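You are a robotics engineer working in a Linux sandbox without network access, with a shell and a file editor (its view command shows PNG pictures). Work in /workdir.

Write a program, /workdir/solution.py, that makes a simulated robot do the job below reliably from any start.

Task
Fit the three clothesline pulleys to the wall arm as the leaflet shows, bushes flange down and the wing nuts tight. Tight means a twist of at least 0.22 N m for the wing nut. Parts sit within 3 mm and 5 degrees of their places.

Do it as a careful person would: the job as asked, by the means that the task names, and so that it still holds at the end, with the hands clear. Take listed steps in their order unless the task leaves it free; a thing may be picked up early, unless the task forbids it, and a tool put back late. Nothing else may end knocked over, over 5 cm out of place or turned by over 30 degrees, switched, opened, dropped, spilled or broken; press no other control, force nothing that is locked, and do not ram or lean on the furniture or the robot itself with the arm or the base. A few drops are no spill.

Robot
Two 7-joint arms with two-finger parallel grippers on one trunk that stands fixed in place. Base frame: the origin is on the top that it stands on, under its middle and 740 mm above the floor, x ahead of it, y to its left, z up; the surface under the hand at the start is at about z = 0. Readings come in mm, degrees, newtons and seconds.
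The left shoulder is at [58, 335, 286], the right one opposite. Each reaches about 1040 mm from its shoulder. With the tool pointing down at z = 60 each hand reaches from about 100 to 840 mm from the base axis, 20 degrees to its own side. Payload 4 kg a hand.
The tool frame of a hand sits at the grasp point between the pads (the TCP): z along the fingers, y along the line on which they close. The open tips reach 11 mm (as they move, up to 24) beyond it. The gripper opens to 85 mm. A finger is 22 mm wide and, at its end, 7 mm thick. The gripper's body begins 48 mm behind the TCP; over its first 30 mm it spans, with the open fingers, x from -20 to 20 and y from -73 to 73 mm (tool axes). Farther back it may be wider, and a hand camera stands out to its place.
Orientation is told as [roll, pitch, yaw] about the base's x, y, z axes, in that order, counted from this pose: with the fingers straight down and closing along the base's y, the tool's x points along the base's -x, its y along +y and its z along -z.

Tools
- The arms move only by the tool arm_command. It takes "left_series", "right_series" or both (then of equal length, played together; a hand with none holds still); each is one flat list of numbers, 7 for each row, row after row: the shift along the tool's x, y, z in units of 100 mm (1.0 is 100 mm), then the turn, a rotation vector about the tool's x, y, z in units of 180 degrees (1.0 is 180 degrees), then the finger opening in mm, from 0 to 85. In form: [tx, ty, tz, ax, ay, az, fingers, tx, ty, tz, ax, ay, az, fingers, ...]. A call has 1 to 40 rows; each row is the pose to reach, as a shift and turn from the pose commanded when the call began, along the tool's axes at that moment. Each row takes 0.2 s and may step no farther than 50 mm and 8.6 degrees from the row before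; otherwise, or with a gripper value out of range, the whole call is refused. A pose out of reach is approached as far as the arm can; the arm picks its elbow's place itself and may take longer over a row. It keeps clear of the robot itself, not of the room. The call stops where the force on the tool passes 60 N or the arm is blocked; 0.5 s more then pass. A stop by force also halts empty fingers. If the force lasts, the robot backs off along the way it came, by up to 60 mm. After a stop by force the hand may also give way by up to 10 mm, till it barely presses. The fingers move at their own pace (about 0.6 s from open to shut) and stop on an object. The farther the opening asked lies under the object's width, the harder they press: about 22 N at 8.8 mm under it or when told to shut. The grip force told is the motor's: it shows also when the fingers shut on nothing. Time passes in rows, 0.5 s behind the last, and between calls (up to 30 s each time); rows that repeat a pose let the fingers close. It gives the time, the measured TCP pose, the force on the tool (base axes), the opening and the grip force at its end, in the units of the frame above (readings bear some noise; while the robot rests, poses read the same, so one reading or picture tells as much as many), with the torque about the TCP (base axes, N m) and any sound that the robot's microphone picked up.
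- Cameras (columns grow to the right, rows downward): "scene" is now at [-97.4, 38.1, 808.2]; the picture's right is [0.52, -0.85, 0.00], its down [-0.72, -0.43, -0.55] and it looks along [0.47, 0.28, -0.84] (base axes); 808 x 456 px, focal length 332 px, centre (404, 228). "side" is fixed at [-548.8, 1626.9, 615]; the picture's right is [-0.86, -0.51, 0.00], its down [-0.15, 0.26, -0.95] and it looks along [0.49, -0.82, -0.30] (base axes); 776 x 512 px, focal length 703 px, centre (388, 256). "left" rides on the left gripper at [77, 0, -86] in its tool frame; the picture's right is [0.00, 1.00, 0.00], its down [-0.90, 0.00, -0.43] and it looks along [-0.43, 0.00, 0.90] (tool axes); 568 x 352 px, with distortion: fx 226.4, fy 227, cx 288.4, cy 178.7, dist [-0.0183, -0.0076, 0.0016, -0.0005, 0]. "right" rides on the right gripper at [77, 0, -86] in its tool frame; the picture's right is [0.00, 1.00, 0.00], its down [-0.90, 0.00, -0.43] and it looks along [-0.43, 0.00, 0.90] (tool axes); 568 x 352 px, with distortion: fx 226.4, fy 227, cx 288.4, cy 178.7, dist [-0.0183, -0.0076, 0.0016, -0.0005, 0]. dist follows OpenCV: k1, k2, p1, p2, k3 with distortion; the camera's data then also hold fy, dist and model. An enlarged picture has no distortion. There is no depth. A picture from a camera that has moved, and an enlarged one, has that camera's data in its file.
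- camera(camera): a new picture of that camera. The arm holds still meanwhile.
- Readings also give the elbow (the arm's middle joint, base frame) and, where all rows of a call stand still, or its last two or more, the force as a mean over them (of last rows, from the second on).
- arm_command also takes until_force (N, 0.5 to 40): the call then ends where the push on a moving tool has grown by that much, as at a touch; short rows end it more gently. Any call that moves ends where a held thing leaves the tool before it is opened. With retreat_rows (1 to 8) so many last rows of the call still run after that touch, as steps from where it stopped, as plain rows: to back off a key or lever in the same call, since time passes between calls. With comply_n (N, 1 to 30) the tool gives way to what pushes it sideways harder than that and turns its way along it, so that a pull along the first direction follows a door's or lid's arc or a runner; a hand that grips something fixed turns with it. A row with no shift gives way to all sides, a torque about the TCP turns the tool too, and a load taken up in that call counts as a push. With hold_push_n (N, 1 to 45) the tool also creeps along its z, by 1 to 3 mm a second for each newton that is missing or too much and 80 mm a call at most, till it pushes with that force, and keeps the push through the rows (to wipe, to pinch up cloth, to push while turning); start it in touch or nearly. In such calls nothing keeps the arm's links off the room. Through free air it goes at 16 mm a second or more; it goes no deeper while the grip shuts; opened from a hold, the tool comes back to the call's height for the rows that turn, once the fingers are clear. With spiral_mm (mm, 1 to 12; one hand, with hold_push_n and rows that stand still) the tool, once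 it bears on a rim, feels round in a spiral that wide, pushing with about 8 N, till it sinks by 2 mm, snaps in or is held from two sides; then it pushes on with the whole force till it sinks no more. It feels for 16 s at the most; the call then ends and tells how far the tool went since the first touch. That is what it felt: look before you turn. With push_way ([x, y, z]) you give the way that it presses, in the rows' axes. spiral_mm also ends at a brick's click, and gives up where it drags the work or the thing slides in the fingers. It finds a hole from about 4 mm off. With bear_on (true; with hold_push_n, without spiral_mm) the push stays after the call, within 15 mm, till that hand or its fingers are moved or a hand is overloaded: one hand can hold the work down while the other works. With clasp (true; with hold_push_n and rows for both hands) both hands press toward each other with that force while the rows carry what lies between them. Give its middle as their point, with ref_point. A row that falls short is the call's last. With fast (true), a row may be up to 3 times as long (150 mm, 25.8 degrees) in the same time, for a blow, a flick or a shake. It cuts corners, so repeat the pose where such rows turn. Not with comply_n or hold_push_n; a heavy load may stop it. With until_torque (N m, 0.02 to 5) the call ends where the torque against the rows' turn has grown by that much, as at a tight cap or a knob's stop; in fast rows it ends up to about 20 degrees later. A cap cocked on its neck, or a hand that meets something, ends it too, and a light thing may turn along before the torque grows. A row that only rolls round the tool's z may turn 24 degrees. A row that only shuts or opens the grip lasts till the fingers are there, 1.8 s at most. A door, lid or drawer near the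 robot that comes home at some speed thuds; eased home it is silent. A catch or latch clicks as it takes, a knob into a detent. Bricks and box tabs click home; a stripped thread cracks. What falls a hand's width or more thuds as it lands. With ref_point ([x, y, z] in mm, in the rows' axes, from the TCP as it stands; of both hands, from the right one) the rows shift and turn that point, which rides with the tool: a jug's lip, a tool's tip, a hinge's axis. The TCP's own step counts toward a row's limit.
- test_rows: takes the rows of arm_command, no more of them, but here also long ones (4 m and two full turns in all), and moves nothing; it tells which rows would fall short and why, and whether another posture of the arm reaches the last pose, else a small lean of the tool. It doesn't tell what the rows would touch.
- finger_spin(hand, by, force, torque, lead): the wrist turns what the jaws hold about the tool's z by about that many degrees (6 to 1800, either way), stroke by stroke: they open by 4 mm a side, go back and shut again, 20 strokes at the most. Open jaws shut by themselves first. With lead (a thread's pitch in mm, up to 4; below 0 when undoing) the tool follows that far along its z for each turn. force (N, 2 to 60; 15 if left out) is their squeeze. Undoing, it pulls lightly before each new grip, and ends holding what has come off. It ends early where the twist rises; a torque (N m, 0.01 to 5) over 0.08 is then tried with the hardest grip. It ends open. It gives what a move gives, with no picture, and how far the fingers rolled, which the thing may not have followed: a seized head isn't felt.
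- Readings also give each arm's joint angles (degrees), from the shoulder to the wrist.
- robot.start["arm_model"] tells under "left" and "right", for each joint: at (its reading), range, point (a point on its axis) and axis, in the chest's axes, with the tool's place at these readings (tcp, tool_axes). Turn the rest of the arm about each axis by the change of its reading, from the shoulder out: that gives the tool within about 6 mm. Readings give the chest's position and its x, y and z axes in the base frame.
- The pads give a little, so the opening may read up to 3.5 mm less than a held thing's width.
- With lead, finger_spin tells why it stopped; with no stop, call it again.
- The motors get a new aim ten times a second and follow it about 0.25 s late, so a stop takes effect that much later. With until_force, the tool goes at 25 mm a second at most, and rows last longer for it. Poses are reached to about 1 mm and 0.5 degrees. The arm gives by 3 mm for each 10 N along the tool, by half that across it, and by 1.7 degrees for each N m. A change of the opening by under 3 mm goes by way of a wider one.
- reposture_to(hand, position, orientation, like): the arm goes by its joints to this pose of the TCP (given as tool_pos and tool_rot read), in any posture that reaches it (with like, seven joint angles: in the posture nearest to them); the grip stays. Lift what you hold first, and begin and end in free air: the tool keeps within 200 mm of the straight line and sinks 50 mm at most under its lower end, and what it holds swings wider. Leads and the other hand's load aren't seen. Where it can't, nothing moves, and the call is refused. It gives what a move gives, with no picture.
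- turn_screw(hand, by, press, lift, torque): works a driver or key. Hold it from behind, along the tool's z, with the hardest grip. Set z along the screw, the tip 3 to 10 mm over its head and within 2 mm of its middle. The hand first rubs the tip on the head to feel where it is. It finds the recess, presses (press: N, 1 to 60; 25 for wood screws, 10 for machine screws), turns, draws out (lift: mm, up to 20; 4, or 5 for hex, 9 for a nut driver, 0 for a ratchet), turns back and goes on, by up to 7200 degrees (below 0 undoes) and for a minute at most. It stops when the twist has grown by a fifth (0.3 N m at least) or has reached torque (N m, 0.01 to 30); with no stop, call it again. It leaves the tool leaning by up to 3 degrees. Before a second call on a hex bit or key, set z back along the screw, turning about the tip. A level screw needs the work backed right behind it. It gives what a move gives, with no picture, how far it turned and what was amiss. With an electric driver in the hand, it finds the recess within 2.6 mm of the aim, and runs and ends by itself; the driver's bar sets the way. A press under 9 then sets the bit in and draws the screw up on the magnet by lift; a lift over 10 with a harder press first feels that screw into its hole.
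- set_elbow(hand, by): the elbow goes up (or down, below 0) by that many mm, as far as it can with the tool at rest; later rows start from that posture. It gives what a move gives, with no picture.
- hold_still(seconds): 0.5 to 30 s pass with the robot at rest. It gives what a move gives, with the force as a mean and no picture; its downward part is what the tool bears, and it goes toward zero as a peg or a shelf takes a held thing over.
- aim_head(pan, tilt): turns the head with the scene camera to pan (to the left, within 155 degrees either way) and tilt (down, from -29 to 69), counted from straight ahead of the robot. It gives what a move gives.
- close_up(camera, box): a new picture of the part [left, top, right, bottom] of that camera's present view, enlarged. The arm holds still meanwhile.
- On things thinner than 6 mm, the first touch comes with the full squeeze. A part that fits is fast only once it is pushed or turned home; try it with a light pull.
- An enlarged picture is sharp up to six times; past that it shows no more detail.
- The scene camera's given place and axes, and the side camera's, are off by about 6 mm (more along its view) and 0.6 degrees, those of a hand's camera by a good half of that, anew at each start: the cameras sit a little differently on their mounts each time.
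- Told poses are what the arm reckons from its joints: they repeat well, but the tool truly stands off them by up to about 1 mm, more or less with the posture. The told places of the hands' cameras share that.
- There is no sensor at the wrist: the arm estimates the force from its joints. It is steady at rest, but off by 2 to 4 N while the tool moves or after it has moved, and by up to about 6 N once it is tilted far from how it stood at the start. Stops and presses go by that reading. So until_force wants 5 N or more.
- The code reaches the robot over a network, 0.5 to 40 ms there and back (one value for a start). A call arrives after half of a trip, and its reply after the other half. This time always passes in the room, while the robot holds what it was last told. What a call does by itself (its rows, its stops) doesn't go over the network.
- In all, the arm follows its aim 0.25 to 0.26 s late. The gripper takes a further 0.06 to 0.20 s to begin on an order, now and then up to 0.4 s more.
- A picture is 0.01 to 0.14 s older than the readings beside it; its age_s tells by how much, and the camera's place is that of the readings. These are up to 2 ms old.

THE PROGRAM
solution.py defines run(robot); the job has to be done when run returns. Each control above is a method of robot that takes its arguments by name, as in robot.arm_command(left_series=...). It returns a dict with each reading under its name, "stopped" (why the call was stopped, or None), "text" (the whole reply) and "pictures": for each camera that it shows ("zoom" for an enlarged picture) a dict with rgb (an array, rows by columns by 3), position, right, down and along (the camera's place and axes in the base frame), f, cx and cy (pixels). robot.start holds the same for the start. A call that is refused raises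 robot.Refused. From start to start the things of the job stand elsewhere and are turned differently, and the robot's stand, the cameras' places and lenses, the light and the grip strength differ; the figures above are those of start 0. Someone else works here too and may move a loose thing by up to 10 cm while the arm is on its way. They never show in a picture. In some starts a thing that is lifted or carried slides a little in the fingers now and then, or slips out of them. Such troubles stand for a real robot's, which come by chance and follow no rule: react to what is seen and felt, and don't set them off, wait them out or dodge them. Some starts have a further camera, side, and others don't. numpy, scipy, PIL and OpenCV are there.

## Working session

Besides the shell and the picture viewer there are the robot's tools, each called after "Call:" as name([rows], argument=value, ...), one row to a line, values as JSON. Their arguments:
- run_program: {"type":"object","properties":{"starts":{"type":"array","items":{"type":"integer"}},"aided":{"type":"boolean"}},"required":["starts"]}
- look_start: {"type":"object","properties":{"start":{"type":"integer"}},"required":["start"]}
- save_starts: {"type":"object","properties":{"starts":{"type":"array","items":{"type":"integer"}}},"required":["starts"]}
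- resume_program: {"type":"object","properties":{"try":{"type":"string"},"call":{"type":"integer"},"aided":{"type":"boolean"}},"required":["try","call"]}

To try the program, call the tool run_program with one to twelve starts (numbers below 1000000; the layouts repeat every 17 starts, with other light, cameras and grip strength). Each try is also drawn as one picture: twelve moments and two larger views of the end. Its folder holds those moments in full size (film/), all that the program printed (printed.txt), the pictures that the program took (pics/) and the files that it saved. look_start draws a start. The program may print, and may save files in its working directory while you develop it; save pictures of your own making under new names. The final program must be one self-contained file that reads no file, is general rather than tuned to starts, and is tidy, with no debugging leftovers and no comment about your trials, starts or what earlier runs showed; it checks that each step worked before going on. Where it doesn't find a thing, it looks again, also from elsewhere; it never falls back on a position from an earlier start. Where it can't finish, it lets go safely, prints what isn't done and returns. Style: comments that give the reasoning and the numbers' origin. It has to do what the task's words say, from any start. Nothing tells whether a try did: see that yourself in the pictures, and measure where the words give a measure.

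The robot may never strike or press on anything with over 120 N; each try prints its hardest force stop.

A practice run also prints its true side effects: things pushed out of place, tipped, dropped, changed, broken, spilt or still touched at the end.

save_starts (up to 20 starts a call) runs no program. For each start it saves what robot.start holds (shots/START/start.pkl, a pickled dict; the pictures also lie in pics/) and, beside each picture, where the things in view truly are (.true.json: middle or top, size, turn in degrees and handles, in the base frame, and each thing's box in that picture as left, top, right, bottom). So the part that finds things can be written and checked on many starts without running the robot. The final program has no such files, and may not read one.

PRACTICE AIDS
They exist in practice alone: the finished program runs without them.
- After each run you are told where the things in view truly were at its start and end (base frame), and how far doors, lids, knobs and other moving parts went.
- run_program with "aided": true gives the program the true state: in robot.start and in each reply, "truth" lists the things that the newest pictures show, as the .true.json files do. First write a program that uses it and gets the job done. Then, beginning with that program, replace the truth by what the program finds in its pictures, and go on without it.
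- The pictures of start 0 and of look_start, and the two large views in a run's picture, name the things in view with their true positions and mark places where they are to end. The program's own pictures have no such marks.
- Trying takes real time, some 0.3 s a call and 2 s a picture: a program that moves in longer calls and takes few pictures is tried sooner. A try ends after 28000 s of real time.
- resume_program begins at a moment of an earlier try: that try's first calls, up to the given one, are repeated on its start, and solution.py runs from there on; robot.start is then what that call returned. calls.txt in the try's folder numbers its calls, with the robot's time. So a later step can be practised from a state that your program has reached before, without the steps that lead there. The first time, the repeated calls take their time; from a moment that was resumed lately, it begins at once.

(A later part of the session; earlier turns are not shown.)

```bash
cd /workdir && cat src/60_robot.py src/70_moves.py
```

```text
# ---------------------------------------------------------------------------
# The robot's controls: cameras and arms.
# ---------------------------------------------------------------------------


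class Trouble(Exception):
    """A step did not work out. The job looks again and tries anew."""


class Refusal(Trouble):
    """The robot would not take a call, and nothing has moved."""


class Link:
    """Passes calls on to the robot and keeps the newest of each reading."""

    def __init__(self, robot):
        self.robot = robot
        self.readings = dict(robot.start)

    def call(self, control, **arguments):
        try:
            reply = getattr(self.robot, control)(**arguments)
        except self.robot.Refused as refusal:
            raise Refusal(f"{control} was refused: {refusal}") from refusal
        self.readings.update(reply)
        return reply


class HandCamera:
    """Takes enlarged pictures only, as these have no distortion."""

    def __init__(self, arm):
        self.arm = arm
        self.first = View(arm.link.robot.start["pictures"][arm.hand])
        self.on_hand = inverse(arm.pose()) @ self.first.told
        self.mounting = np.eye(4)
        self.calibrated = False

    def sight(self, tool_pose):
        return Sight(tool_pose @ self.on_hand @ self.mounting, self.first.f, self.first.centre, self.first.size)

    def cut(self, middle, zoom):
        """A picture of the view about this pixel. Beyond six times it would get no sharper."""
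        self.arm.settle()
        extent = np.round(self.first.size / np.clip(zoom, 1, 6))
        low = np.clip(np.round(middle - extent / 2), 0, self.first.size - extent)
        reply = self.arm.link.call("close_up", camera=self.arm.hand, box=[int(v) for v in (*low, *(low + extent))])
        return View(reply["pictures"]["zoom"], self.mounting)

    def whole(self):
        return self.cut(self.first.centre, 1)

    def around(self, point, radius):
        sight = self.sight(self.arm.pose())
        return self.cut(sight.project(point), sight.size[1] / (2 * radius * sight.pixels_per_mm(point)))


class Arm:
    def __init__(self, link, hand):
        self.link, self.hand = link, hand
        # Rows count from the pose last commanded, which the arm trails while it moves or presses.
        self.aim = self.pose()
        self.at_rest = True
        self.fingers = self.spread = 85.0  # the opening that is asked for, and the last one but for a grip
        self.load = None
        self.camera = HandCamera(self)

    def reading(self, name):
        return np.array(self.link.readings[f"{self.hand}_{name}"], float)

    def pose(self):
        axes = Rotation.from_euler("xyz", self.reading("tool_rot"), degrees=True).as_matrix()
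        return frame(self.reading("tool_pos"), axes @ FINGERS_DOWN)

    def joints(self):
        return self.reading("joint angles")

    def opening(self):
        return float(self.reading("opening"))

    def torque(self):
        """The torque on the tool about the upright."""
        return self.reading("torque")[2]

    def carried_balls(self):
        return carried_balls(self.opening(), self.load)

    def balls(self):
        return arm_balls(self.hand, self.reading("elbow")[None], self.pose()[None], self.carried_balls())[0]

    def held(self):
        """Its load, with its pose in the base frame."""
        return Part(self.load.kind, self.pose() @ self.load.pose)

    def finger_screen(self):
        """The fingers as a (shape, pose) that hides what lies behind them."""
        gap, tip = self.opening() / 2, tip_reach(self.opening())
        return Shape(*[block((-11.5, 11.5), sorted((side * (gap + 0.2), side * (gap + 9))), (tip - 60, tip + 0.5))
                       for side in (1, -1)]), self.pose()

    def settle(self):
        """Lets the arm come to rest, as a picture is a little older than the readings."""
        if not self.at_rest:
            self.link.call("hold_still", seconds=0.5)
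            self.at_rest = True

    def has_lost_load(self):
        return self.load is not None and self.opening() < 3

    def conclude(self, reply, goal, by_touch=False):
        """Notes where a move has left the arm; tells whether it ended early."""
        stopped = bool(reply["stopped"])
        # The arm keeps within 1 mm and 0.5 degrees of its aim, and gives 3 mm for each 10 N.
        error = inverse(goal) @ self.pose()
        short = length(error[:3, 3]) > 8 or length(turn_of(error[:3, :3])) > 4
        self.aim, self.at_rest = self.pose() if stopped or short else goal, False
        if self.has_lost_load():
            raise Trouble(f"the {self.load.kind.name} has left the {self.hand} hand")
        if (stopped and not by_touch) or (short and not stopped):
            raise Trouble(f"the {self.hand} arm did not get there: {reply['stopped'] or 'out of reach'}")
        return stopped

    def follow(self, poses, **feeling):
        """Runs a row for each pose; tells whether they ended early."""
        series = []
        for pose in poses:
            step = inverse(self.aim) @ pose
            series += [*step[:3, 3] / 100, *turn_of(step[:3, :3]) / 180, self.fingers]
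        reply = self.link.call("arm_command", **{f"{self.hand}_series": [float(v) for v in series]}, **feeling)
        return self.conclude(reply, poses[-1], bool(feeling))

    def move(self, *goals, stride=20.0, **feeling):
        """Goes straight from goal to goal, by stride mm and 8 degrees a row at the most."""
        poses = [self.aim]
        for goal in goals:
            start = poses[-1]
            step = inverse(start) @ goal
            shift, vector = step[:3, 3], turn_of(step[:3, :3])
            count = 1 + int(max(length(shift) / stride, length(vector) / 8))
            poses += [start @ frame(shift * k / count, turn(vector * k / count)) for k in range(1, count + 1)]
        return any(self.follow(poses[first:first + 40], **feeling) for first in range(1, len(poses), 40))

    def feel(self, *goals, stride=5.0):
        """Goes slowly; tells whether it touched something. The force reading errs by up to 4 N."""
        return self.move(*goals, stride=stride, until_force=9.0)

    def swing(self, pivot, angle):
        """Turns the hand about the upright through the pivot."""
        count = 1 + int(abs(angle) / 8)
        self.follow([turned_about(self.aim, pivot, Z * angle * k / count) for k in range(1, count + 1)])

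    def roll(self, angle, **feeling):
        """Turns the hand about its own z; a positive angle tightens a nut."""
        # The last joint makes 70 degrees a second; beyond that the whole arm would swing along.
        count = 1 + int(abs(angle) / 12)
        return self.follow([self.aim @ upright(0, 0, 0, angle * k / count) for k in range(1, count + 1)], **feeling)

    def set_fingers(self, opening):
        opening = min(opening, 85.0)
        if opening != self.fingers:
            self.fingers, self.spread = opening, opening or self.spread
            self.follow([self.aim])

    def release(self):
        """Opens the fingers as far as they were before they closed."""
        self.load = None
        self.set_fingers(self.spread)

    def close_on(self, width):
        """Shuts the fingers; tells whether they hold that width. It reads up to 3.5 mm less."""
        self.set_fingers(0)
        return -4 < self.opening() - width < 2.5

    def reposture(self, joints):
        goal = arm_at(self.hand, joints[None])[1][0]
        angles = Rotation.from_matrix(goal[:3, :3] @ FINGERS_DOWN).as_euler("xyz", degrees=True)
        reply = self.link.call("reposture_to", hand=self.hand, position=goal[:3, 3].tolist(),
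                               orientation=angles.tolist(), like=joints.tolist())
        self.conclude(reply, goal)


def carried_balls(opening, load):
    """The balls of a hand and of the part that it holds, in the tool's frame."""
    if not load:
        return hand_balls(opening)
    held = load.kind.balls()
    return np.vstack([hand_balls(opening), np.c_[apply(load.pose, held[:, :3]), held[:, 3]]])


# ---------------------------------------------------------------------------
# Choosing postures, and getting the arms there without touching anything.
# ---------------------------------------------------------------------------

HOVER_Z = CLUTTER_Z + 14  # the lowest point of a hand and its load before and after each descent
JOINT_SPEED = 20.0        # degrees a second, in reposture_to
IMPOSSIBLE = 1e4          # the cost of what cannot be done
SWIVELS = (0, -30, 30)    # the elbow stays up unless it is in the way there
ROOM_GAP, ARM_GAP = 8.0, 20.0  # the least that is kept from what stands fixed, and from the other arm

# A checked way to work somewhere: the tool's pose there, the pose and joints from which it
# comes down, the balls that the arm passes through, and its drawbacks, counted as seconds.
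Stance = namedtuple("Stance", "arm pose hover joints balls cost")


def hover_over(pose, carried):
    lowest = (apply(pose, carried[:, :3])[:, 2] - carried[:, 3]).min()
    return shifted(pose, Z * (HOVER_Z - lowest))


def descent(pose, carried, set_back=0.0):
    """The route straight down to a pose. Its hover may be set back from the camera's side."""
    above = hover_over(pose, carried)
    heights = np.linspace(0, above[2, 3] - pose[2, 3], 5)
    return [shifted(above, -set_back * np.cross(pose[:3, 1], -Z))] + [shifted(pose, z * Z) for z in heights]


def airy_joints(hand, bearings, radii, heights, rolls):
    """Postures high over the table, with the elbow up and the fingers down."""
    cases = np.array(list(itertools.product(bearings, radii, heights, rolls)))
    poses = [upright(*SHOULDERS[hand][:2], height, bearing) @ frame(radius * X, turn(180 * Z) @ FINGERS_DOWN)
             for bearing, radius, height, _ in cases]
    joints = joints_for(hand, np.array(poses))
    joints[:, 6] = cases[:, 3]
    return joints[joint_room(joints) >= 0]


def seconds(start, end):
    return np.abs(end - start).max(-1) / JOINT_SPEED


def alike(first, second):
    return first.arm is second.arm and np.abs(first.joints - second.joints).max() < 22


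def cheapest(stances):
    return min((stance.cost for stance in stances), default=IMPOSSIBLE)


class Mover:
    def __init__(self, world, arms):
        self.world, self.arms = world, arms
        self.last = None    # the stance last gone to
        self.shunned = []   # stances at which, or on the way to which, something went wrong
        self.random = np.random.default_rng(0)

    def other(self, arm):
        return self.arms[1 - self.arms.index(arm)]

    def room_gaps(self, arm, balls):
        """For each posture's balls, how far they keep from all that is tall and stands fixed."""
        # The other arm's shoulder stays where it is, however that arm makes room.
        other = self.other(arm).hand
        fixed = np.vstack([MAST_BALLS, pedestal_balls(other), [*SHOULDERS[other] + 20 * Z, 54 + ARM_GAP]])
        own = ball_gaps(balls[..., LINK_BALLS:, :], pedestal_balls(arm.hand)).min(-1)
        balls = balls[..., 2:, :]  # nor can its own shoulder keep farther off
        return np.minimum(np.minimum(gaps(balls, self.world.room_solids()), ball_gaps(balls, fixed)).min(-1), own)

    def stances(self, arm, routes, opening, clutter, load=None):
        """Checks routes. Each holds a hover pose, the working pose and others that are passed.

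        The last joint cannot reach a span of 70 degrees, so poses that are turned by 60 at the
        most from one to the next prove that it can turn through them all.
        """
        if not routes:
            return []
        routes, found = np.array(routes), []
        carried, hand = carried_balls(opening, load), slice(LINK_BALLS, LINK_BALLS + len(hand_balls(opening)))
        for swivel in SWIVELS:
            joints = joints_for(arm.hand, routes.reshape(-1, 4, 4), swivel).reshape(len(routes), -1, 7)
            # Where the arm already stands, the limits give by 3 degrees and 3 mm, or it would dither.
            give = 3.0 * (np.abs(joints[:, 0] - arm.joints()).max(1) < 15)
            limits = joint_room(joints).min(1)
            usable = np.flatnonzero(limits + give >= 0)
            if not usable.size or any(stance.cost < 3 for stance in found):
                continue
            balls = arm_balls(arm.hand, *arm_at(arm.hand, joints[usable].reshape(-1, 7)), carried)
            over_table = (balls[:, hand, 2] - balls[:, hand, 3]).reshape(len(usable), -1).min(1)
            near = gaps(balls[:, hand], clutter).reshape(len(usable), -1).min(1)
            room = self.room_gaps(arm, balls).reshape(len(usable), -1).min(1)
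            costs = (np.maximum(12 - near, 0) + np.maximum(40 - room, 0) / 5 + np.maximum(4 - limits[usable], 0) / 2
                     + abs(swivel) / 10)
            for k in np.flatnonzero((over_table > 0) & (near > 1.5) & (room + give[usable] > ROOM_GAP)):
                hover, pose = routes[usable[k], :2]
                passed = balls.reshape(len(usable), -1, 4)[k]
                found.append(self.rated(Stance(arm, pose, hover, joints[usable[k], 0], passed, costs[k])))
        return found

    def airy_stances(self, arm, radii, rolls):
        joints = airy_joints(arm.hand, range(-150, 180, 25), radii, (220, 380), rolls)
        elbows, poses = arm_at(arm.hand, joints)
        balls = arm_balls(arm.hand, elbows, poses, arm.carried_balls())
        room = self.room_gaps(arm, balls)
        return [self.rated(Stance(arm, poses[k], poses[k], joints[k], balls[k], max(40 - room[k], 0) / 2))
                for k in np.flatnonzero(room > ROOM_GAP)]

    def switch_cost(self, arm):
        """The arm that worked last mostly has to make room for the other."""
        return 7.0 if self.last and self.last.arm is not arm else 0.0

    def rated(self, stance):
        return stance._replace(cost=stance.cost + 15 * sum(alike(stance, old) for old in self.shunned))

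    def effort(self, stance):
        return stance.cost + seconds(stance.arm.joints(), stance.joints) + self.switch_cost(stance.arm)

    def shun_last(self):
        if self.last:
            self.shunned.append(self.last)

    def spare_room(self, arm, joints, others, offsets=0.0):
        """For each posture, how much more than needed it keeps from room, other balls and clutter."""
        balls = arm_balls(arm.hand, *arm_at(arm.hand, joints), arm.carried_balls()) + offsets
        return np.array([self.room_gaps(arm, balls) - ROOM_GAP, ball_gaps(balls, others).min(1) - ARM_GAP,
                         (balls[..., 2] - balls[..., 3]).min(1) - CLUTTER_Z - 3])

    def route(self, stance, others, patience=0):
        """The quickest row of postures to the stance that avoids these balls; None if there is none.

        It passes through raised and airy postures and, with patience, through random ones near those.
        """
        arm, postures = stance.arm, [stance.arm.joints(), stance.joints]
        between = []
        for joints, pose in zip(postures, (arm.pose(), stance.hover)):
            raised = np.array([shifted(pose, Z * rise) for rise in (60, 180)])
            bearings = heading(pose[:3, 3] - SHOULDERS[arm.hand]) + span(20, 20)
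            between += [*(joints_for(arm.hand, raised, swivel) for swivel in SWIVELS),
                        airy_joints(arm.hand, bearings, (280, 450), (220, 380), [np.clip(joints[6], -140, 140)])]
        between = np.vstack(between)
        scattered = self.random.normal(self.random.choice([*postures, *between], 150 * patience), 15)
        between = np.vstack([between, scattered])
        between = between[(joint_room(between) >= 0) & (self.spare_room(arm, between, others) >= 0).all(0)]
        postures = np.vstack([postures, between[:120]])
        model_error = np.r_[arm.pose()[:3, 3] - arm_at(arm.hand, postures[:1])[1][0, :3, 3], 0]

        @lru_cache(None)
        def is_free(first, second):
            # In reposture_to all joints turn evenly; 2.5 degrees are 35 mm at full reach.
            change = postures[second] - postures[first]
            share = np.linspace(0, 1, 4 + int(np.abs(change).max() / 2.5))[:, None]
            joints = postures[first] + change * share
            spare = self.spare_room(arm, joints, others, (1 - share[:, None]) * model_error * (first == 0))
            # An arm that stands too near to something may leave, but come no nearer.
            allowed = np.minimum(spare[:, :1] - 2, 0) if first == 0 else 0
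            # reposture_to refuses a way on which the tool sinks by 50 mm.
            heights = arm_at(arm.hand, joints)[1][:, 2, 3]
            return (spare >= allowed).all() and heights.min() > heights[[0, -1]].min() - 40

        times = 1 + seconds(postures[:, None], postures)
        for _ in range(1500):
            before, way = dijkstra(times, indices=0, return_predecessors=True)[1], [1]
            if before[1] < 0:
                break
            while way[0]:
                way.insert(0, before[way[0]])
            blocked = next((leg for leg in zip(way, way[1:]) if not is_free(*leg)), None)
            if blocked is None:
                return list(postures[way])
            times[blocked] = times[blocked[::-1]] = np.inf
        return None

    def run_route(self, arm, postures):
        for start, end in zip(postures, postures[1:]):
            # reposture_to refuses wide arcs: one of 75 degrees stays within its 200 mm. With a
            # load it also refuses some wide turns of the wrist, which it then takes in halves.
            try:
                if np.abs(end - start)[:6].max() < 75:
                    arm.reposture(end)
                    continue
            except Refusal:
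                if np.abs(end - start).max() < 30:
                    raise
            self.run_route(arm, [start, (start + end) / 2, end])

    def rise(self, arm):
        hover = hover_over(arm.aim, arm.carried_balls())
        if hover[2, 3] > arm.aim[2, 3] + 6:
            arm.move(hover, stride=12.0)

    def make_room(self, arm, stance):
        """Takes the arm well away from the other's stance; returns the other's route there, or None."""
        def drawback(parked):
            gap = ball_gaps(stance.balls, parked.balls)
            return self.effort(parked) - np.minimum(gap, 250).mean() / 20 - min(gap.min(), 100) / 5

        parkings = sorted((parked for parked in self.airy_stances(arm, (280, 400), [0])
                           if ball_gaps(stance.balls, parked.balls).min() > ARM_GAP), key=drawback)
        for patience in (0, 2):
            if self.route(stance, NO_BALLS, patience):
                for parked in parkings[:4] if patience else parkings:
                    away = self.route(parked, stance.arm.balls(), patience)
                    way = away and self.route(stance, parked.balls, patience)
                    if way:
                        self.run_route(arm, away)
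                        return way
        return None

    def travel(self, stances, drawback=None):
        """Goes to the hover of the best stance to which there is a way, and returns that stance."""
        for arm in self.arms:
            self.rise(arm)
        stances = sorted(stances, key=drawback or self.effort)
        for _ in range(5):
            if not stances:
                break
            self.last = stance = stances[0]
            other = self.other(stance.arm)
            wide_berth = other.balls() + (0, 0, 0, 2 * ARM_GAP)
            way = ball_gaps(stance.balls, wide_berth).min() > ARM_GAP and self.route(stance, wide_berth)
            way = way or self.make_room(other, stance)
            if way:
                self.run_route(stance.arm, way)
                return stance
            self.shun_last()
            stances = [rest for rest in stances if not alike(rest, stance)]
        raise Trouble("no posture with a free way to it reaches the place")

    def approach(self, stances, look):
        """Goes to one of stances() and looks, and again if that shows things to be elsewhere."""
        found = stances()
        for _ in range(4):
            there = self.travel(found)
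            look(there.arm)
            found = stances()
            # From this near, the hand can go on without a planned route.
            near = [stance for stance in found if alike(stance, there) and apart(stance.hover, there.hover) < 25]
            if near and min(map(self.effort, near)) < min(map(self.effort, found)) + 5:
                return min(near, key=self.effort)
        raise Trouble("the place is not where it is seen from afar")
```

```bash
cd /workdir && cat src/75_finding.py src/80_survey.py
```

```text
# ---------------------------------------------------------------------------
# Finding things in pictures. The table is blue, and nothing on it is.
# ---------------------------------------------------------------------------

LEAFLET_OUTLINE = np.array([(0, -1, 0), (0, -1, 0) + LEAFLET_TOP / LEAFLET_HALF_WIDTH,
                            (0, 1, 0) + LEAFLET_TOP / LEAFLET_HALF_WIDTH, (0, 1, 0)]) * LEAFLET_HALF_WIDTH
DECK_OUTLINE = np.array([(-180, -27, DECK_Z), (140, -27, DECK_Z), (140, 27, DECK_Z), (-180, 27, DECK_Z)])
GOOD_FIT = 0.45    # the support of a right model is 0.55 to 0.9, that of a wrong one about 0.3
SURE_FIT = 0.65    # no wrong model gets this far
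FAIR_FIT = 0.34    # where a thread glitters or much is hidden, a right model's can be as low as 0.4
GOOD_CLUE = 0.25   # the clues to a part are 0.3 to 1.5, those of the bare table 0 to 0.3
# Bushes are orange and guards green: the mix of levels that shows it, and a limit halfway
# between the parts' values and the table's.
WARMTH = (1, 0, -1)
TINTS = {BUSHES: (WARMTH, 0.55), GUARDS: ((-1, 1, 0), 0.13)}
CELL = 4           # mm; the table is searched for clues at this spacing
# Leeways: what lies flat may shift and turn about the upright, what lies on its side may also
# rock a little, and what leans on something may lie anyhow.
FLAT, LYING, LEANING = (9, 9, 0.5, 0.2, 0.2, 5), (9, 9, 1, 4, 4, 5), (9, 9, 9, 10, 10, 10)


def blueness(levels):
    return levels @ (-1, -1, 2)


def find_table(views):
    """The table's pose: the rectangle of its size, under the robot, that holds the most blue."""
    cell, half = 20, 1500
    x, y = np.meshgrid(span(half, cell), span(half, cell))
    ground = np.dstack([x, y, 0 * x])
    blue = np.array([view.sample(blueness(view.levels()), ground) for view in views])
    # What lies right before the robot is mostly table, and what lies far off is not.
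    near = np.nanpercentile(blue[:, length(ground - 250 * X) < 350], 70)
    far = np.nanmedian(blue[:, length(ground) > 1100])
    votes = np.sign(np.nansum(np.sign(blue - (0.45 * near + 0.55 * far)), 0)).astype(np.float32)
    found = []
    for yaw in span(90, 1.5):
        pixels = (ground @ turn(yaw * Z).T)[..., :2].astype(np.float32) / cell + half / cell
        turned = cv2.remap(votes, pixels, None, cv2.INTER_LINEAR)
        shares = cv2.blur(turned, [2 * side // cell + 1 for side in TABLE_HALF])
        shares *= np.all(np.abs(ground[..., :2]) < TABLE_HALF, -1)
        found.append((shares.max(), upright(0, 0, 0, yaw) @ frame(ground.reshape(-1, 3)[shares.argmax()])))
    share, table = best_fit(found)
    # The robot stands near the free edge, so the wall is on the far side of the middle.
    return share, table if table[:3, 3] @ table[:3, 0] > 0 else table @ upright(0, 0, 0, 180)


def find_leaflet(view, about, shifts, turns, band):
    yaws = heading(about[:3, 0]) + span(turns, 5)
    places = apply(about, grid(band, *shifts))
    return find_outline(view, view.levels().mean(2), LEAFLET_OUTLINE, 0.3, yaws, places, band)


def find_decks(view, about, shifts):
    """The bare metal may mirror the room's light, bluish but bright, or be dull and grey: a fit for each."""
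    places, levels = apply(about, grid(12, *shifts)), view.levels()
    return [find_outline(view, image, DECK_OUTLINE, contrast, span(90, 4), places, 12)
            for image, contrast in ((levels @ (2, 0, -1), 0.35), (-blueness(levels), 0.15))]


def contrasts(view, table):
    """Each pixel's levels over those of the bare table round it."""
    rows, columns = np.indices(view.blocked.shape)
    ground = apply(inverse(table), view.on_level(np.dstack([columns, rows]), 0))
    bare = np.all(np.abs(ground[..., :2]) < TABLE_HALF, -1) & (view.blocked == 0)
    filled = np.where(bare[..., None], view.rgb, np.median(view.rgb[bare], 0) if bare.any() else 0)
    # The median spans at least 126 mm, twice the size of the largest part.
    around = cv2.medianBlur(shrunk(np.uint8(filled), 6 * max(view.scale, 1)), 21)
    return view.levels() - np.log(cv2.resize(around, tuple(view.size)) + 8.0)


def tinted(contrast, kind, share=1.0):
    """The pixels that have at least this share of the kind's tint."""
    way, limit = TINTS[kind]
    return contrast @ way >= share * limit


def crookedness(view, contrast):
    """How strongly edges run more than one way near each pixel, as a shadow's or the deck's do not."""
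    free = cv2.erode(1 - view.blocked, np.ones((11, 11)))
    gx, gy = (cv2.Sobel(np.float32(contrast.mean(2)), cv2.CV_32F, *order, scale=1 / 8) * free
              for order in ((1, 0), (0, 1)))
    xx, yy, xy = (cv2.GaussianBlur(product, (0, 0), 5 * view.scale) for product in (gx * gx, gy * gy, gx * gy))
    return np.sqrt(np.maximum((xx + yy) / 2 - np.hypot((xx - yy) / 2, xy), 0))


def likeliest(view, contrast, kind, area, half):
    """The strongest clue to a part of the kind within the half sizes round a pose, and its place."""
    blur = kind.radius() / 2
    if kind in TINTS:
        clues = tinted(contrast, kind)
    elif kind is SHEAVES:  # cream: warm even in the shade, bright even in glare, and not plain as the deck is
        clues = (contrast[..., 0] > np.where(contrast @ WARMTH > 0.1, -0.1, 0.35)) * 20 * crookedness(view, contrast)
    else:  # nuts mirror what is round them, and show only by their many edges
        clues, blur = 10 * crookedness(view, contrast), CELL
    x, y = np.meshgrid(span(half[0], CELL), span(half[1], CELL))
    places = apply(area, np.dstack([x, y, np.full(x.shape, 0.7 * kind.height)]))
    clues = np.nan_to_num(view.sample(clues, places)) * (view.pixels_per_mm(places) > 0.35)
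    clues = cv2.GaussianBlur(clues, (0, 0), blur / CELL)
    return clues.max(), places.reshape(-1, 3)[clues.argmax()]


def come_to_rest(view, kind, pose, level):
    """The part as it must lie if it is seen at this pose, with its axes named in one fixed way."""
    if kind is SHEAVES and tilt(pose) > 100:  # it is the same both ways up
        pose = pose @ frame(kind.height * Z, turn(180 * X))
    if tilt(pose) < 8:
        pose = levelled(pose)
    elif tilt(pose) > 172:
        pose = levelled(pose @ frame(axes=turn(180 * X))) @ frame(axes=turn(180 * X))
    # Its size tells its distance only roughly; unless it lies on something else, the level tells it.
    above, ray = apply(pose, kind.shape.corners)[:, 2].min() - level, pose[:3, 3] - view.eye
    if above < 6:
        pose = shifted(pose, -ray * above / ray[2])
    # The pads close along a level line. That suits a round part's y, and any other that is nearly level.
    roll = wrapped(heading(pose[2, :3]), kind.period or 360)
    if 1 < tilt(pose) < 179 and (not kind.period or abs(roll) < 16):
        pose = pose @ upright(0, 0, 0, roll)
    return Part(kind, pose)


def find_resting(view, kind, axes, place, level):
    """Looks for the part near the place, with these axes or any turn of them about the upright."""
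    leeway, turns = (FLAT, kind.turns(90)) if axes[2, 2] ** 2 > 0.99 else (LYING, [180 * Z])
    return locate(view, kind.shape, kind.lying(axes, place, level), (20 * X, 20 * Y), leeway, turns)


def find_leaning(view, kind, place, level):
    """Looks for the part near the place, tipped in any way."""
    rolls = (0, 45, 90, 135) if kind.period else [0]
    poses = [kind.lying(turn(bearing * Z) @ tipped(angle, roll), place, level) for bearing, angle, roll
             in itertools.product(range(0, 360, 15), range(0, 91 if kind is SHEAVES else 181, 15), rolls)]
    step = kind.radius() / 10
    rough = search(view, kind.shape, poses, grid(step, 20 * X, 20 * Y), step)[:8]
    return best_fit(locate(view, kind.shape, pose, (5 * step * X, 5 * step * Y), LEANING, 6 * np.eye(3))
                    for _, pose in rough)


def identify(view, kind, point, world, thorough, known=None):
    """The part of the kind that stands near the point or, if thorough, lies there anyhow; else None.

    From some sides two ways of lying look alike, so the pose that it was known to have gets a lead.
    """
    def place_on(level):
        return view.on_level(view.project(point), level + kind.height / 2)

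    def gap_to(solids, level):
        return gaps(np.r_[place_on(level), 0], solids)

    if thorough and kind in TINTS:
        # Among so many poses, some would fit the edges of other things.
        own = cv2.medianBlur(np.uint8(tinted(contrasts(view, world.table), kind, 0.7)), 5)
        view.heeded = np.float32(cv2.distanceTransform(1 - own, cv2.DIST_L2, 3) < 3 * view.scale)
    on_deck = thorough and gap_to(world.wall_arm_solids()[:1], DECK_Z) < kind.height / 2 + 1
    level = DECK_Z * on_deck

    def fits():
        """Each fit as (support, pose, lead over the others), the likeliest and quickest first."""
        if known is not None and tilt(known) > 1:
            yield *locate(view, kind.shape, known, (16 * X, 16 * Y), LYING, [12 * Z]), 0.1
        for axes in kind.rests if thorough else kind.rests[:1]:
            yield *find_resting(view, kind, axes, place_on(level), level), 0
        others = world.wall_arm_solids() + world.leaflet_solids()
        others += [part.solid() for part in world.loose if length(part.middle() - point) > 1]
        if thorough and gap_to(others, level) < kind.radius() + HAND_ERROR:
            yield *find_leaning(view, kind, place_on(level), level), -0.1

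    least, found = GOOD_FIT, None
    for support, pose, lead in fits():
        if support > GOOD_FIT and support + lead > least:
            least, found = support + lead, come_to_rest(view, kind, pose, level)
        if least > SURE_FIT:
            break
    return found


# ---------------------------------------------------------------------------
# Looking: keeps the world's record true to what the cameras show.
# ---------------------------------------------------------------------------


class Survey:
    def __init__(self, link, world, mover):
        self.link, self.world, self.mover = link, world, mover
        self.head = link.readings["head pan, tilt"]
        self.cells = grid(25, (TABLE_HALF[0] - 25) * X, (TABLE_HALF[1] - 25) * Y)  # in the table's frame
        self.promise = np.ones(len(self.cells))  # how much a look at each cell is worth
        self.astray = set()                      # kinds of which a part may have tumbled
        self.vantage = None                      # the stance from which the wall arm was last measured

    def block_robot(self, sight, stance=None):
        """Blocks the robot as it stands, or as it would with one arm at the stance."""
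        balls = [stance.balls if stance and stance.arm is arm else arm.balls() for arm in self.mover.arms]
        sight.block_balls(np.vstack([TRUNK_BALLS, *balls]), 4)
        return sight

    def block_furniture(self, sight):
        """Blocks the leaflet and all that rises above the deck."""
        for box in self.world.leaflet_solids(self.world.doubt) + self.world.wall_arm_solids()[1:]:
            sight.block(points_in(box, HAND_ERROR / 2))
        return sight

    # --- The room and the wall arm ---

    def head_view(self, pan):
        self.link.call("aim_head", pan=float(self.head[0] + pan), tilt=float(self.head[1]))
        rows, columns = self.link.robot.start["pictures"]["scene"]["rgb"].shape[:2]
        reply = self.link.call("close_up", camera="scene", box=[0, 0, columns, rows])
        return self.block_robot(View(reply["pictures"]["zoom"]))

    def find_room(self):
        """Finds table, leaflet and wall arm roughly, with the head."""
        for arm in self.mover.arms:  # above the leaflet, wherever it stands
            arm.move(shifted(arm.aim, Z * max(LEAFLET_TOP[2] + 110 - arm.aim[2, 3], 0)), stride=30.0)
        views = [self.head_view(pan) for pan in (-50, 50, 0)]
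        share, table = find_table(views)
        whole = (TABLE_HALF[0] * X, TABLE_HALF[1] * Y)
        for view in reversed(views):
            leaflet_score, leaflet = find_leaflet(view, table, whole, 45, 16)
            view.block(apply(leaflet, LEAFLET_OUTLINE))
            deck_score, deck = best_fit(find_decks(view, table, whole))
            if share > 0.25 and min(leaflet_score, deck_score) > 0.5:
                self.world.table, self.world.leaflet, self.world.wall_arm = table, leaflet, deck
                self.expect_near(deck, 400)
                return
        self.head = (self.head[0] + 20, self.head[1] - 4)
        raise Trouble("table, leaflet and wall arm are not all seen")

    def go_to_see(self, worth):
        """Takes a hand to the high posture whose sight is worth most for its time.

        Returns that arm, or None if no sight is worth anything.
        """
        stances = []
        for arm in self.mover.arms:
            for stance in self.mover.airy_stances(arm, (280, 430, 580), (-120, -60, 0, 60, 120)):
                value = worth(self.block_robot(arm.camera.sight(stance.pose), stance))
                if value > 0:
                    stances.append(stance._replace(cost=(40 + self.mover.effort(stance)) / value))
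        return self.mover.travel(stances, lambda stance: stance.cost).arm if stances else None

    def overview(self, points):
        """A hand's picture that shows as many of these points as may be."""
        arm = self.go_to_see(lambda sight: (sight.sees(points, 25).mean() ** 2
                                            * min(sight.pixels_per_mm(points).min(), 0.45)))
        if arm is None:
            raise Trouble("no hand can get a view of the work")
        return self.block_robot(arm.camera.whole())

    def measure_leaflet(self):
        outline = apply(self.world.leaflet, LEAFLET_OUTLINE)
        view = self.overview(np.vstack([np.linspace(a, b, 5) for a, b in zip(outline, np.roll(outline, 1, 0))]))
        score, leaflet = find_leaflet(view, self.world.leaflet, (60 * X, 60 * Y), 5, 12)
        if score < 0.5:
            raise Trouble("the leaflet is not seen well")
        self.world.leaflet, self.world.doubt = leaflet, HAND_ERROR

    def measure_wall_arm(self):
        """Finds the wall arm from above. It may have been moved by 100 mm since it was last seen."""
        world = self.world
        view = self.overview(apply(world.wall_arm, grid(50, 200 * X, 50 * Y) - 20 * X))
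        view.block(apply(world.leaflet, LEAFLET_OUTLINE))
        self.vantage = self.mover.last
        reach = 150 if any(world.fitted) else 300  # the head may have taken something else for it
        decks = [deck for score, deck in find_decks(view, world.wall_arm, (reach * X, reach * Y)) if score > 0.4]
        # The deck is the same both ways round, and the wall plate tells its ends apart. Fitted
        # parts drown that out and blur the deck's ends, but by then the way round is known.
        ways, least, turns = decks + [deck @ upright(-40, 0, 0, 180) for deck in decks], GOOD_FIT, []
        if any(world.fitted):
            ways, least, turns = [way for way in ways if way[:3, 0] @ world.wall_arm[:3, 0] > 0], FAIR_FIT, [3 * Z]
        support, pose = best_fit(locate(view, world.assembly(), way, (48 * way[:3, 0], 12 * way[:3, 1]),
                                        (9, 9, 0.5, 0.1, 0.1, 2), turns) for way in ways)
        if support < least:
            raise Trouble("the wall arm is not seen well")
        world.wall_arm, world.wall_arm_sure = upright(*pose[:2, 3], 0, heading(pose[:3, 0])), True

    def refit_wall_arm(self, arm, index):
        """From above a stud: the deck's edges give the wall arm's turn, and that stud its place."""
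        world, axes = self.world, self.world.wall_arm[:3, :3]
        view = self.block_robot(arm.camera.whole())
        for part in world.stacks():
            view.block(points_in(part.solid(), 2))
        support, pose = locate(view, WALL_ARM, world.wall_arm, [10 * axes[:, 1]], (0.1, 3, 0.3, 0.1, 0.1, 2), axes=axes)
        if support > GOOD_FIT:  # else too little of the deck shows, and the stud alone decides
            world.wall_arm = upright(*pose[:2, 3], 0, heading(pose[:3, 0]))

        def anchor(shape, pose, shifts, screens):
            view = arm.camera.around(apply(pose, shape.middle), shape.radius + 22)
            support, found = locate(view, shape, pose, shifts, (9, 9, 0.1, 0.1, 0.1, 1),
                                    screens=[arm.finger_screen(), arm.held().screen(), *screens])
            if support > FAIR_FIT:
                world.wall_arm = shifted(world.wall_arm, (found - pose)[:3, 3] * (1, 1, 0))
            return support > FAIR_FIT

        # The top part is easy to find but has 1 mm of play; then the stud's end is not mistaken.
        shifts = (12 * axes[:, 0], 4 * axes[:, 1])
        if world.fitted[index]:
            self.trust_wall_arm(anchor(*world.stack(index)[-1].screen(), shifts, [(STUD, world.stud(index))]))
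            anchor(STUD, world.stud(index), (1.5 * X, 1.5 * Y), [part.screen() for part in world.stack(index)])
        else:
            self.trust_wall_arm(anchor(STUD, world.stud(index), shifts, []))

    def trust_wall_arm(self, seen):
        if not seen:
            self.world.wall_arm_sure = False
            self.mover.shunned.append(self.vantage)  # that view may have misled
            raise Trouble("the wall arm is not where it was")

    # --- Loose parts ---

    def expect_near(self, pose, reach):
        """Makes all the table worth a look again, and most of all what lies within reach of the pose."""
        distances = length((apply(self.world.table, self.cells) - pose[:3, 3])[:, :2])
        self.promise = np.maximum(self.promise, 1 + 50 * np.exp(-(distances / reach) ** 2))

    def misses(self, kind):
        """Whether a part of the kind is needed that is neither known to lie somewhere nor held."""
        held = [arm.load for arm in self.mover.arms if arm.load and arm.load.kind is kind]
        return len(self.world.of_kind(kind) + held) < len(self.world.lacking(kind))

    def lose(self, part):
        """Notes that the part has fallen or been moved, and may now lie anyhow."""
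        self.world.loose = [other for other in self.world.loose if other is not part]
        self.astray.add(part.kind)
        self.expect_near(part.pose, 120)

    def covered(self, sight):
        """The cells of the table on which a part would show well."""
        points = apply(self.world.table, self.cells) + 10 * Z
        return sight.sees(points, 20) & (sight.pixels_per_mm(points) > 0.4)

    def scan(self, arm):
        """Adds to the record the missing parts that this hand sees, and any that has come near it."""
        world = self.world
        view = self.block_furniture(self.block_robot(arm.camera.whole()))
        self.promise[self.covered(view)] = 0
        contrast, blocked = contrasts(view, world.table), view.blocked
        for kind in filter(world.lacking, KINDS):
            thorough, view.blocked = kind in self.astray and self.misses(kind), blocked.copy()
            if not thorough:
                view.block(points_in(world.wall_arm_solids()[0], HAND_ERROR / 2))
            for _ in range(7):
                for part in world.loose:
                    view.block(points_in(part.solid(), 5))
                area = world.table, np.subtract(TABLE_HALF, 15 if thorough else 60)
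                if not self.misses(kind):
                    area = upright(*arm.aim[:2, 3]), (80, 80)
                clue, place = likeliest(view, contrast, kind, *area)
                if clue < GOOD_CLUE * (0.8 if thorough else 1):
                    break
                view.block(place + grid(16, 16 * X, 16 * Y))
                self.note(identify(arm.camera.around(place, 55), kind, place, world, thorough))

    def note(self, part):
        world = self.world
        if part is None or any(length(part.middle() - known.middle()) < 15 for known in world.loose):
            return
        index = world.stud_through(part)
        if index is None:
            world.loose.append(part)
        elif index in world.lacking(part.kind):
            world.unchecked.add(index)

    def search(self, kind):
        """Looks over the table until all parts of the kind are known, or all of it is seen."""
        world = self.world
        while self.misses(kind) and not world.unchecked:
            before = self.promise.sum()
            arm = self.go_to_see(lambda sight: self.promise[self.covered(self.block_furniture(sight))].sum())
            if arm:
                self.scan(arm)
            if self.misses(kind) and self.promise.sum() > before - 5:
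                self.lose(Part(kind, world.wall_arm))
                if not world.of_kind(kind):
                    world.unchecked.update(world.lacking(kind))
                    raise Trouble(f"no {kind.name} is to be seen")
                return

    def refit_loose(self, arm, part):
        view = arm.camera.around(part.middle(), part.kind.radius() + 25)
        seen = identify(view, part.kind, part.middle(), self.world, part.kind in self.astray, part.pose)
        if seen is None:
            self.lose(part)
            raise Trouble(f"the {part.kind.name} is no longer there")
        part.pose = seen.pose

    def calibrate(self, arm):
        """Finds where the hand's camera truly sits, from one part seen from three sides."""
        world, hand = self.world, hand_balls(arm.opening())
        parts = [part for part in world.loose if part.stands()]
        parts += [top for index in range(3) for top in world.stack(index)[-1:]]
        for part in sorted(parts, key=lambda part: apart(part.pose, arm.pose()) + 5 * part.pose[2, 3]):
            routes = [[hover_over(part.pose @ upright(0, 0, 0, yaw + more) @ frame(axes=FINGERS_DOWN), hand)
                       for more in (0, 0, 45, 90, 135, 180)] for yaw in range(0, 360, 30)]
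            stances = self.mover.stances(arm, routes, arm.opening(), [])
            if stances:
                break
        else:
            raise Trouble(f"the {arm.hand} hand has no part to adjust its camera on")
        self.mover.travel(stances)
        sightings = []
        for angle in (0, 90, 90):
            if angle:
                arm.roll(-angle)
            view = arm.camera.around(part.middle(), part.kind.radius() + 22)
            support, pose = locate(view, part.kind.shape, part.pose, (16 * X, 16 * Y), (9, 9, 9, 0.3, 0.3, 5),
                                   part.kind.turns(8), [arm.finger_screen()])
            if support < GOOD_FIT:
                self.trust_wall_arm(part.stands())
                self.lose(part)
                raise Trouble(f"the {part.kind.name} is no longer there")
            sightings.append((view.told, apply(inverse(view.pose), pose[:3, 3])))

        def misses(guess):
            # Over so small a range of distances, a turn of the camera acts as a shift does.
            place = np.r_[guess[3:], part.pose[2, 3]]
            return np.concatenate([apply(told, guess[:3] + seen) - place for told, seen in sightings])

        fit = least_squares(misses, np.r_[0, 0, 0, part.pose[:2, 3]])
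        if length(fit.fun.reshape(-1, 3)[:, :2]).max() > 1.2:
            raise Trouble("the three views of a part do not agree")
        arm.camera.mounting, arm.camera.calibrated = frame(fit.x[:3]), True

    # --- Parts in the fingers and on the studs ---

    def refit_load(self, arm):
        """Measures how the part sits in the fingers. It can slide and tip only between the pads."""
        part, axes, screens = arm.held(), arm.pose()[:3, :3], [arm.finger_screen()]
        view = arm.camera.around(part.middle(), part.kind.radius() + 16)
        shape, (x, y, z) = part.kind.shape, axes.T
        firm = locate(view, shape, part.pose, (4 * x, y), (3, 1, 0.1, 0.2, 0.2, 2), screens=screens, axes=axes)
        slid = locate(view, shape, part.pose, (12 * x, y, 12 * z), (3, 1, 3, 1, 6, 2), [40 * y], screens, axes)
        support, pose = best_fit([firm, (slid[0] - 0.05, slid[1])])
        if support < GOOD_FIT:
            raise Trouble(f"the {part.kind.name} does not sit as it should in the fingers")
        arm.load.pose = inverse(arm.pose()) @ pose

    def find_on_stud(self, arm, index, part, turns, height_leeway):
        """The pose in the stud's frame at which this part of it is seen, or None if it is not."""
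        stud, kind = self.world.stud(index), part.kind
        view = arm.camera.around(apply(stud, part.middle()), kind.radius() + 14)
        screens = [arm.finger_screen(), (STUD, stud)]
        screens += [other.screen() for other in self.world.stack(index) if other.kind is not kind]
        support, pose = locate(view, kind.shape, stud @ part.pose, (8 * X, 8 * Y), (4, 4, height_leeway, 0.5, 0.5, 5),
                               kind.turns(turns), screens)
        return inverse(stud) @ pose if support > GOOD_FIT and apart(pose, stud) < 8 else None

    def inspect_stud(self, arm, index):
        """Records a part that is newly on the stud, as fitted if it sits right; tells whether there is one."""
        world, kind = self.world, self.world.next_kind(index)
        pose = self.find_on_stud(arm, index, Part(kind, upright(0, 0, kind.seat_z)), 90, 3)
        if pose is None:
            return False
        world.unchecked.discard(index)
        yaw = heading(pose[:3, 0])
        # A guard that is not square to the deck stands on it, 7 mm too high.
        if kind is NUTS or (pose[2, 3] < kind.seat_z + 4 and (kind is not GUARDS or abs(wrapped(yaw, 180)) < 5)):
            height = np.clip(pose[2, 3], NUT_TIGHT_Z, kind.seat_z) if kind is NUTS else kind.seat_z
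            world.fitted[index].append(Part(kind, upright(0, 0, height, yaw)))
        else:
            world.loose.append(Part(kind, world.stud(index) @ pose))
            self.astray.add(kind)
        return True

    def doubt_nut(self, index, reason):
        """Ends the step, to look anew for the wall arm and for the nut on this stud."""
        self.world.fitted[index].pop()
        self.world.unchecked.add(index)
        self.world.wall_arm_sure = False
        raise Trouble(reason)

    def follow_nut(self, arm, index, turns):
        """Looks where the nut is now. That shows, too, if the wall arm has given way a little."""
        world, nut = self.world, self.world.fitted[index][-1]
        pose = self.find_on_stud(arm, index, nut, turns, 0.5)
        if pose is None:
            self.doubt_nut(index, "the wing nut is not seen on its stud")
        world.wall_arm = world.wall_arm @ frame(pose[:3, 3] * (1, 1, 0))
        nut.pose = upright(0, 0, np.clip(pose[2, 3], NUT_TIGHT_Z, NUTS.seat_z), heading(pose[:3, 0]))
```

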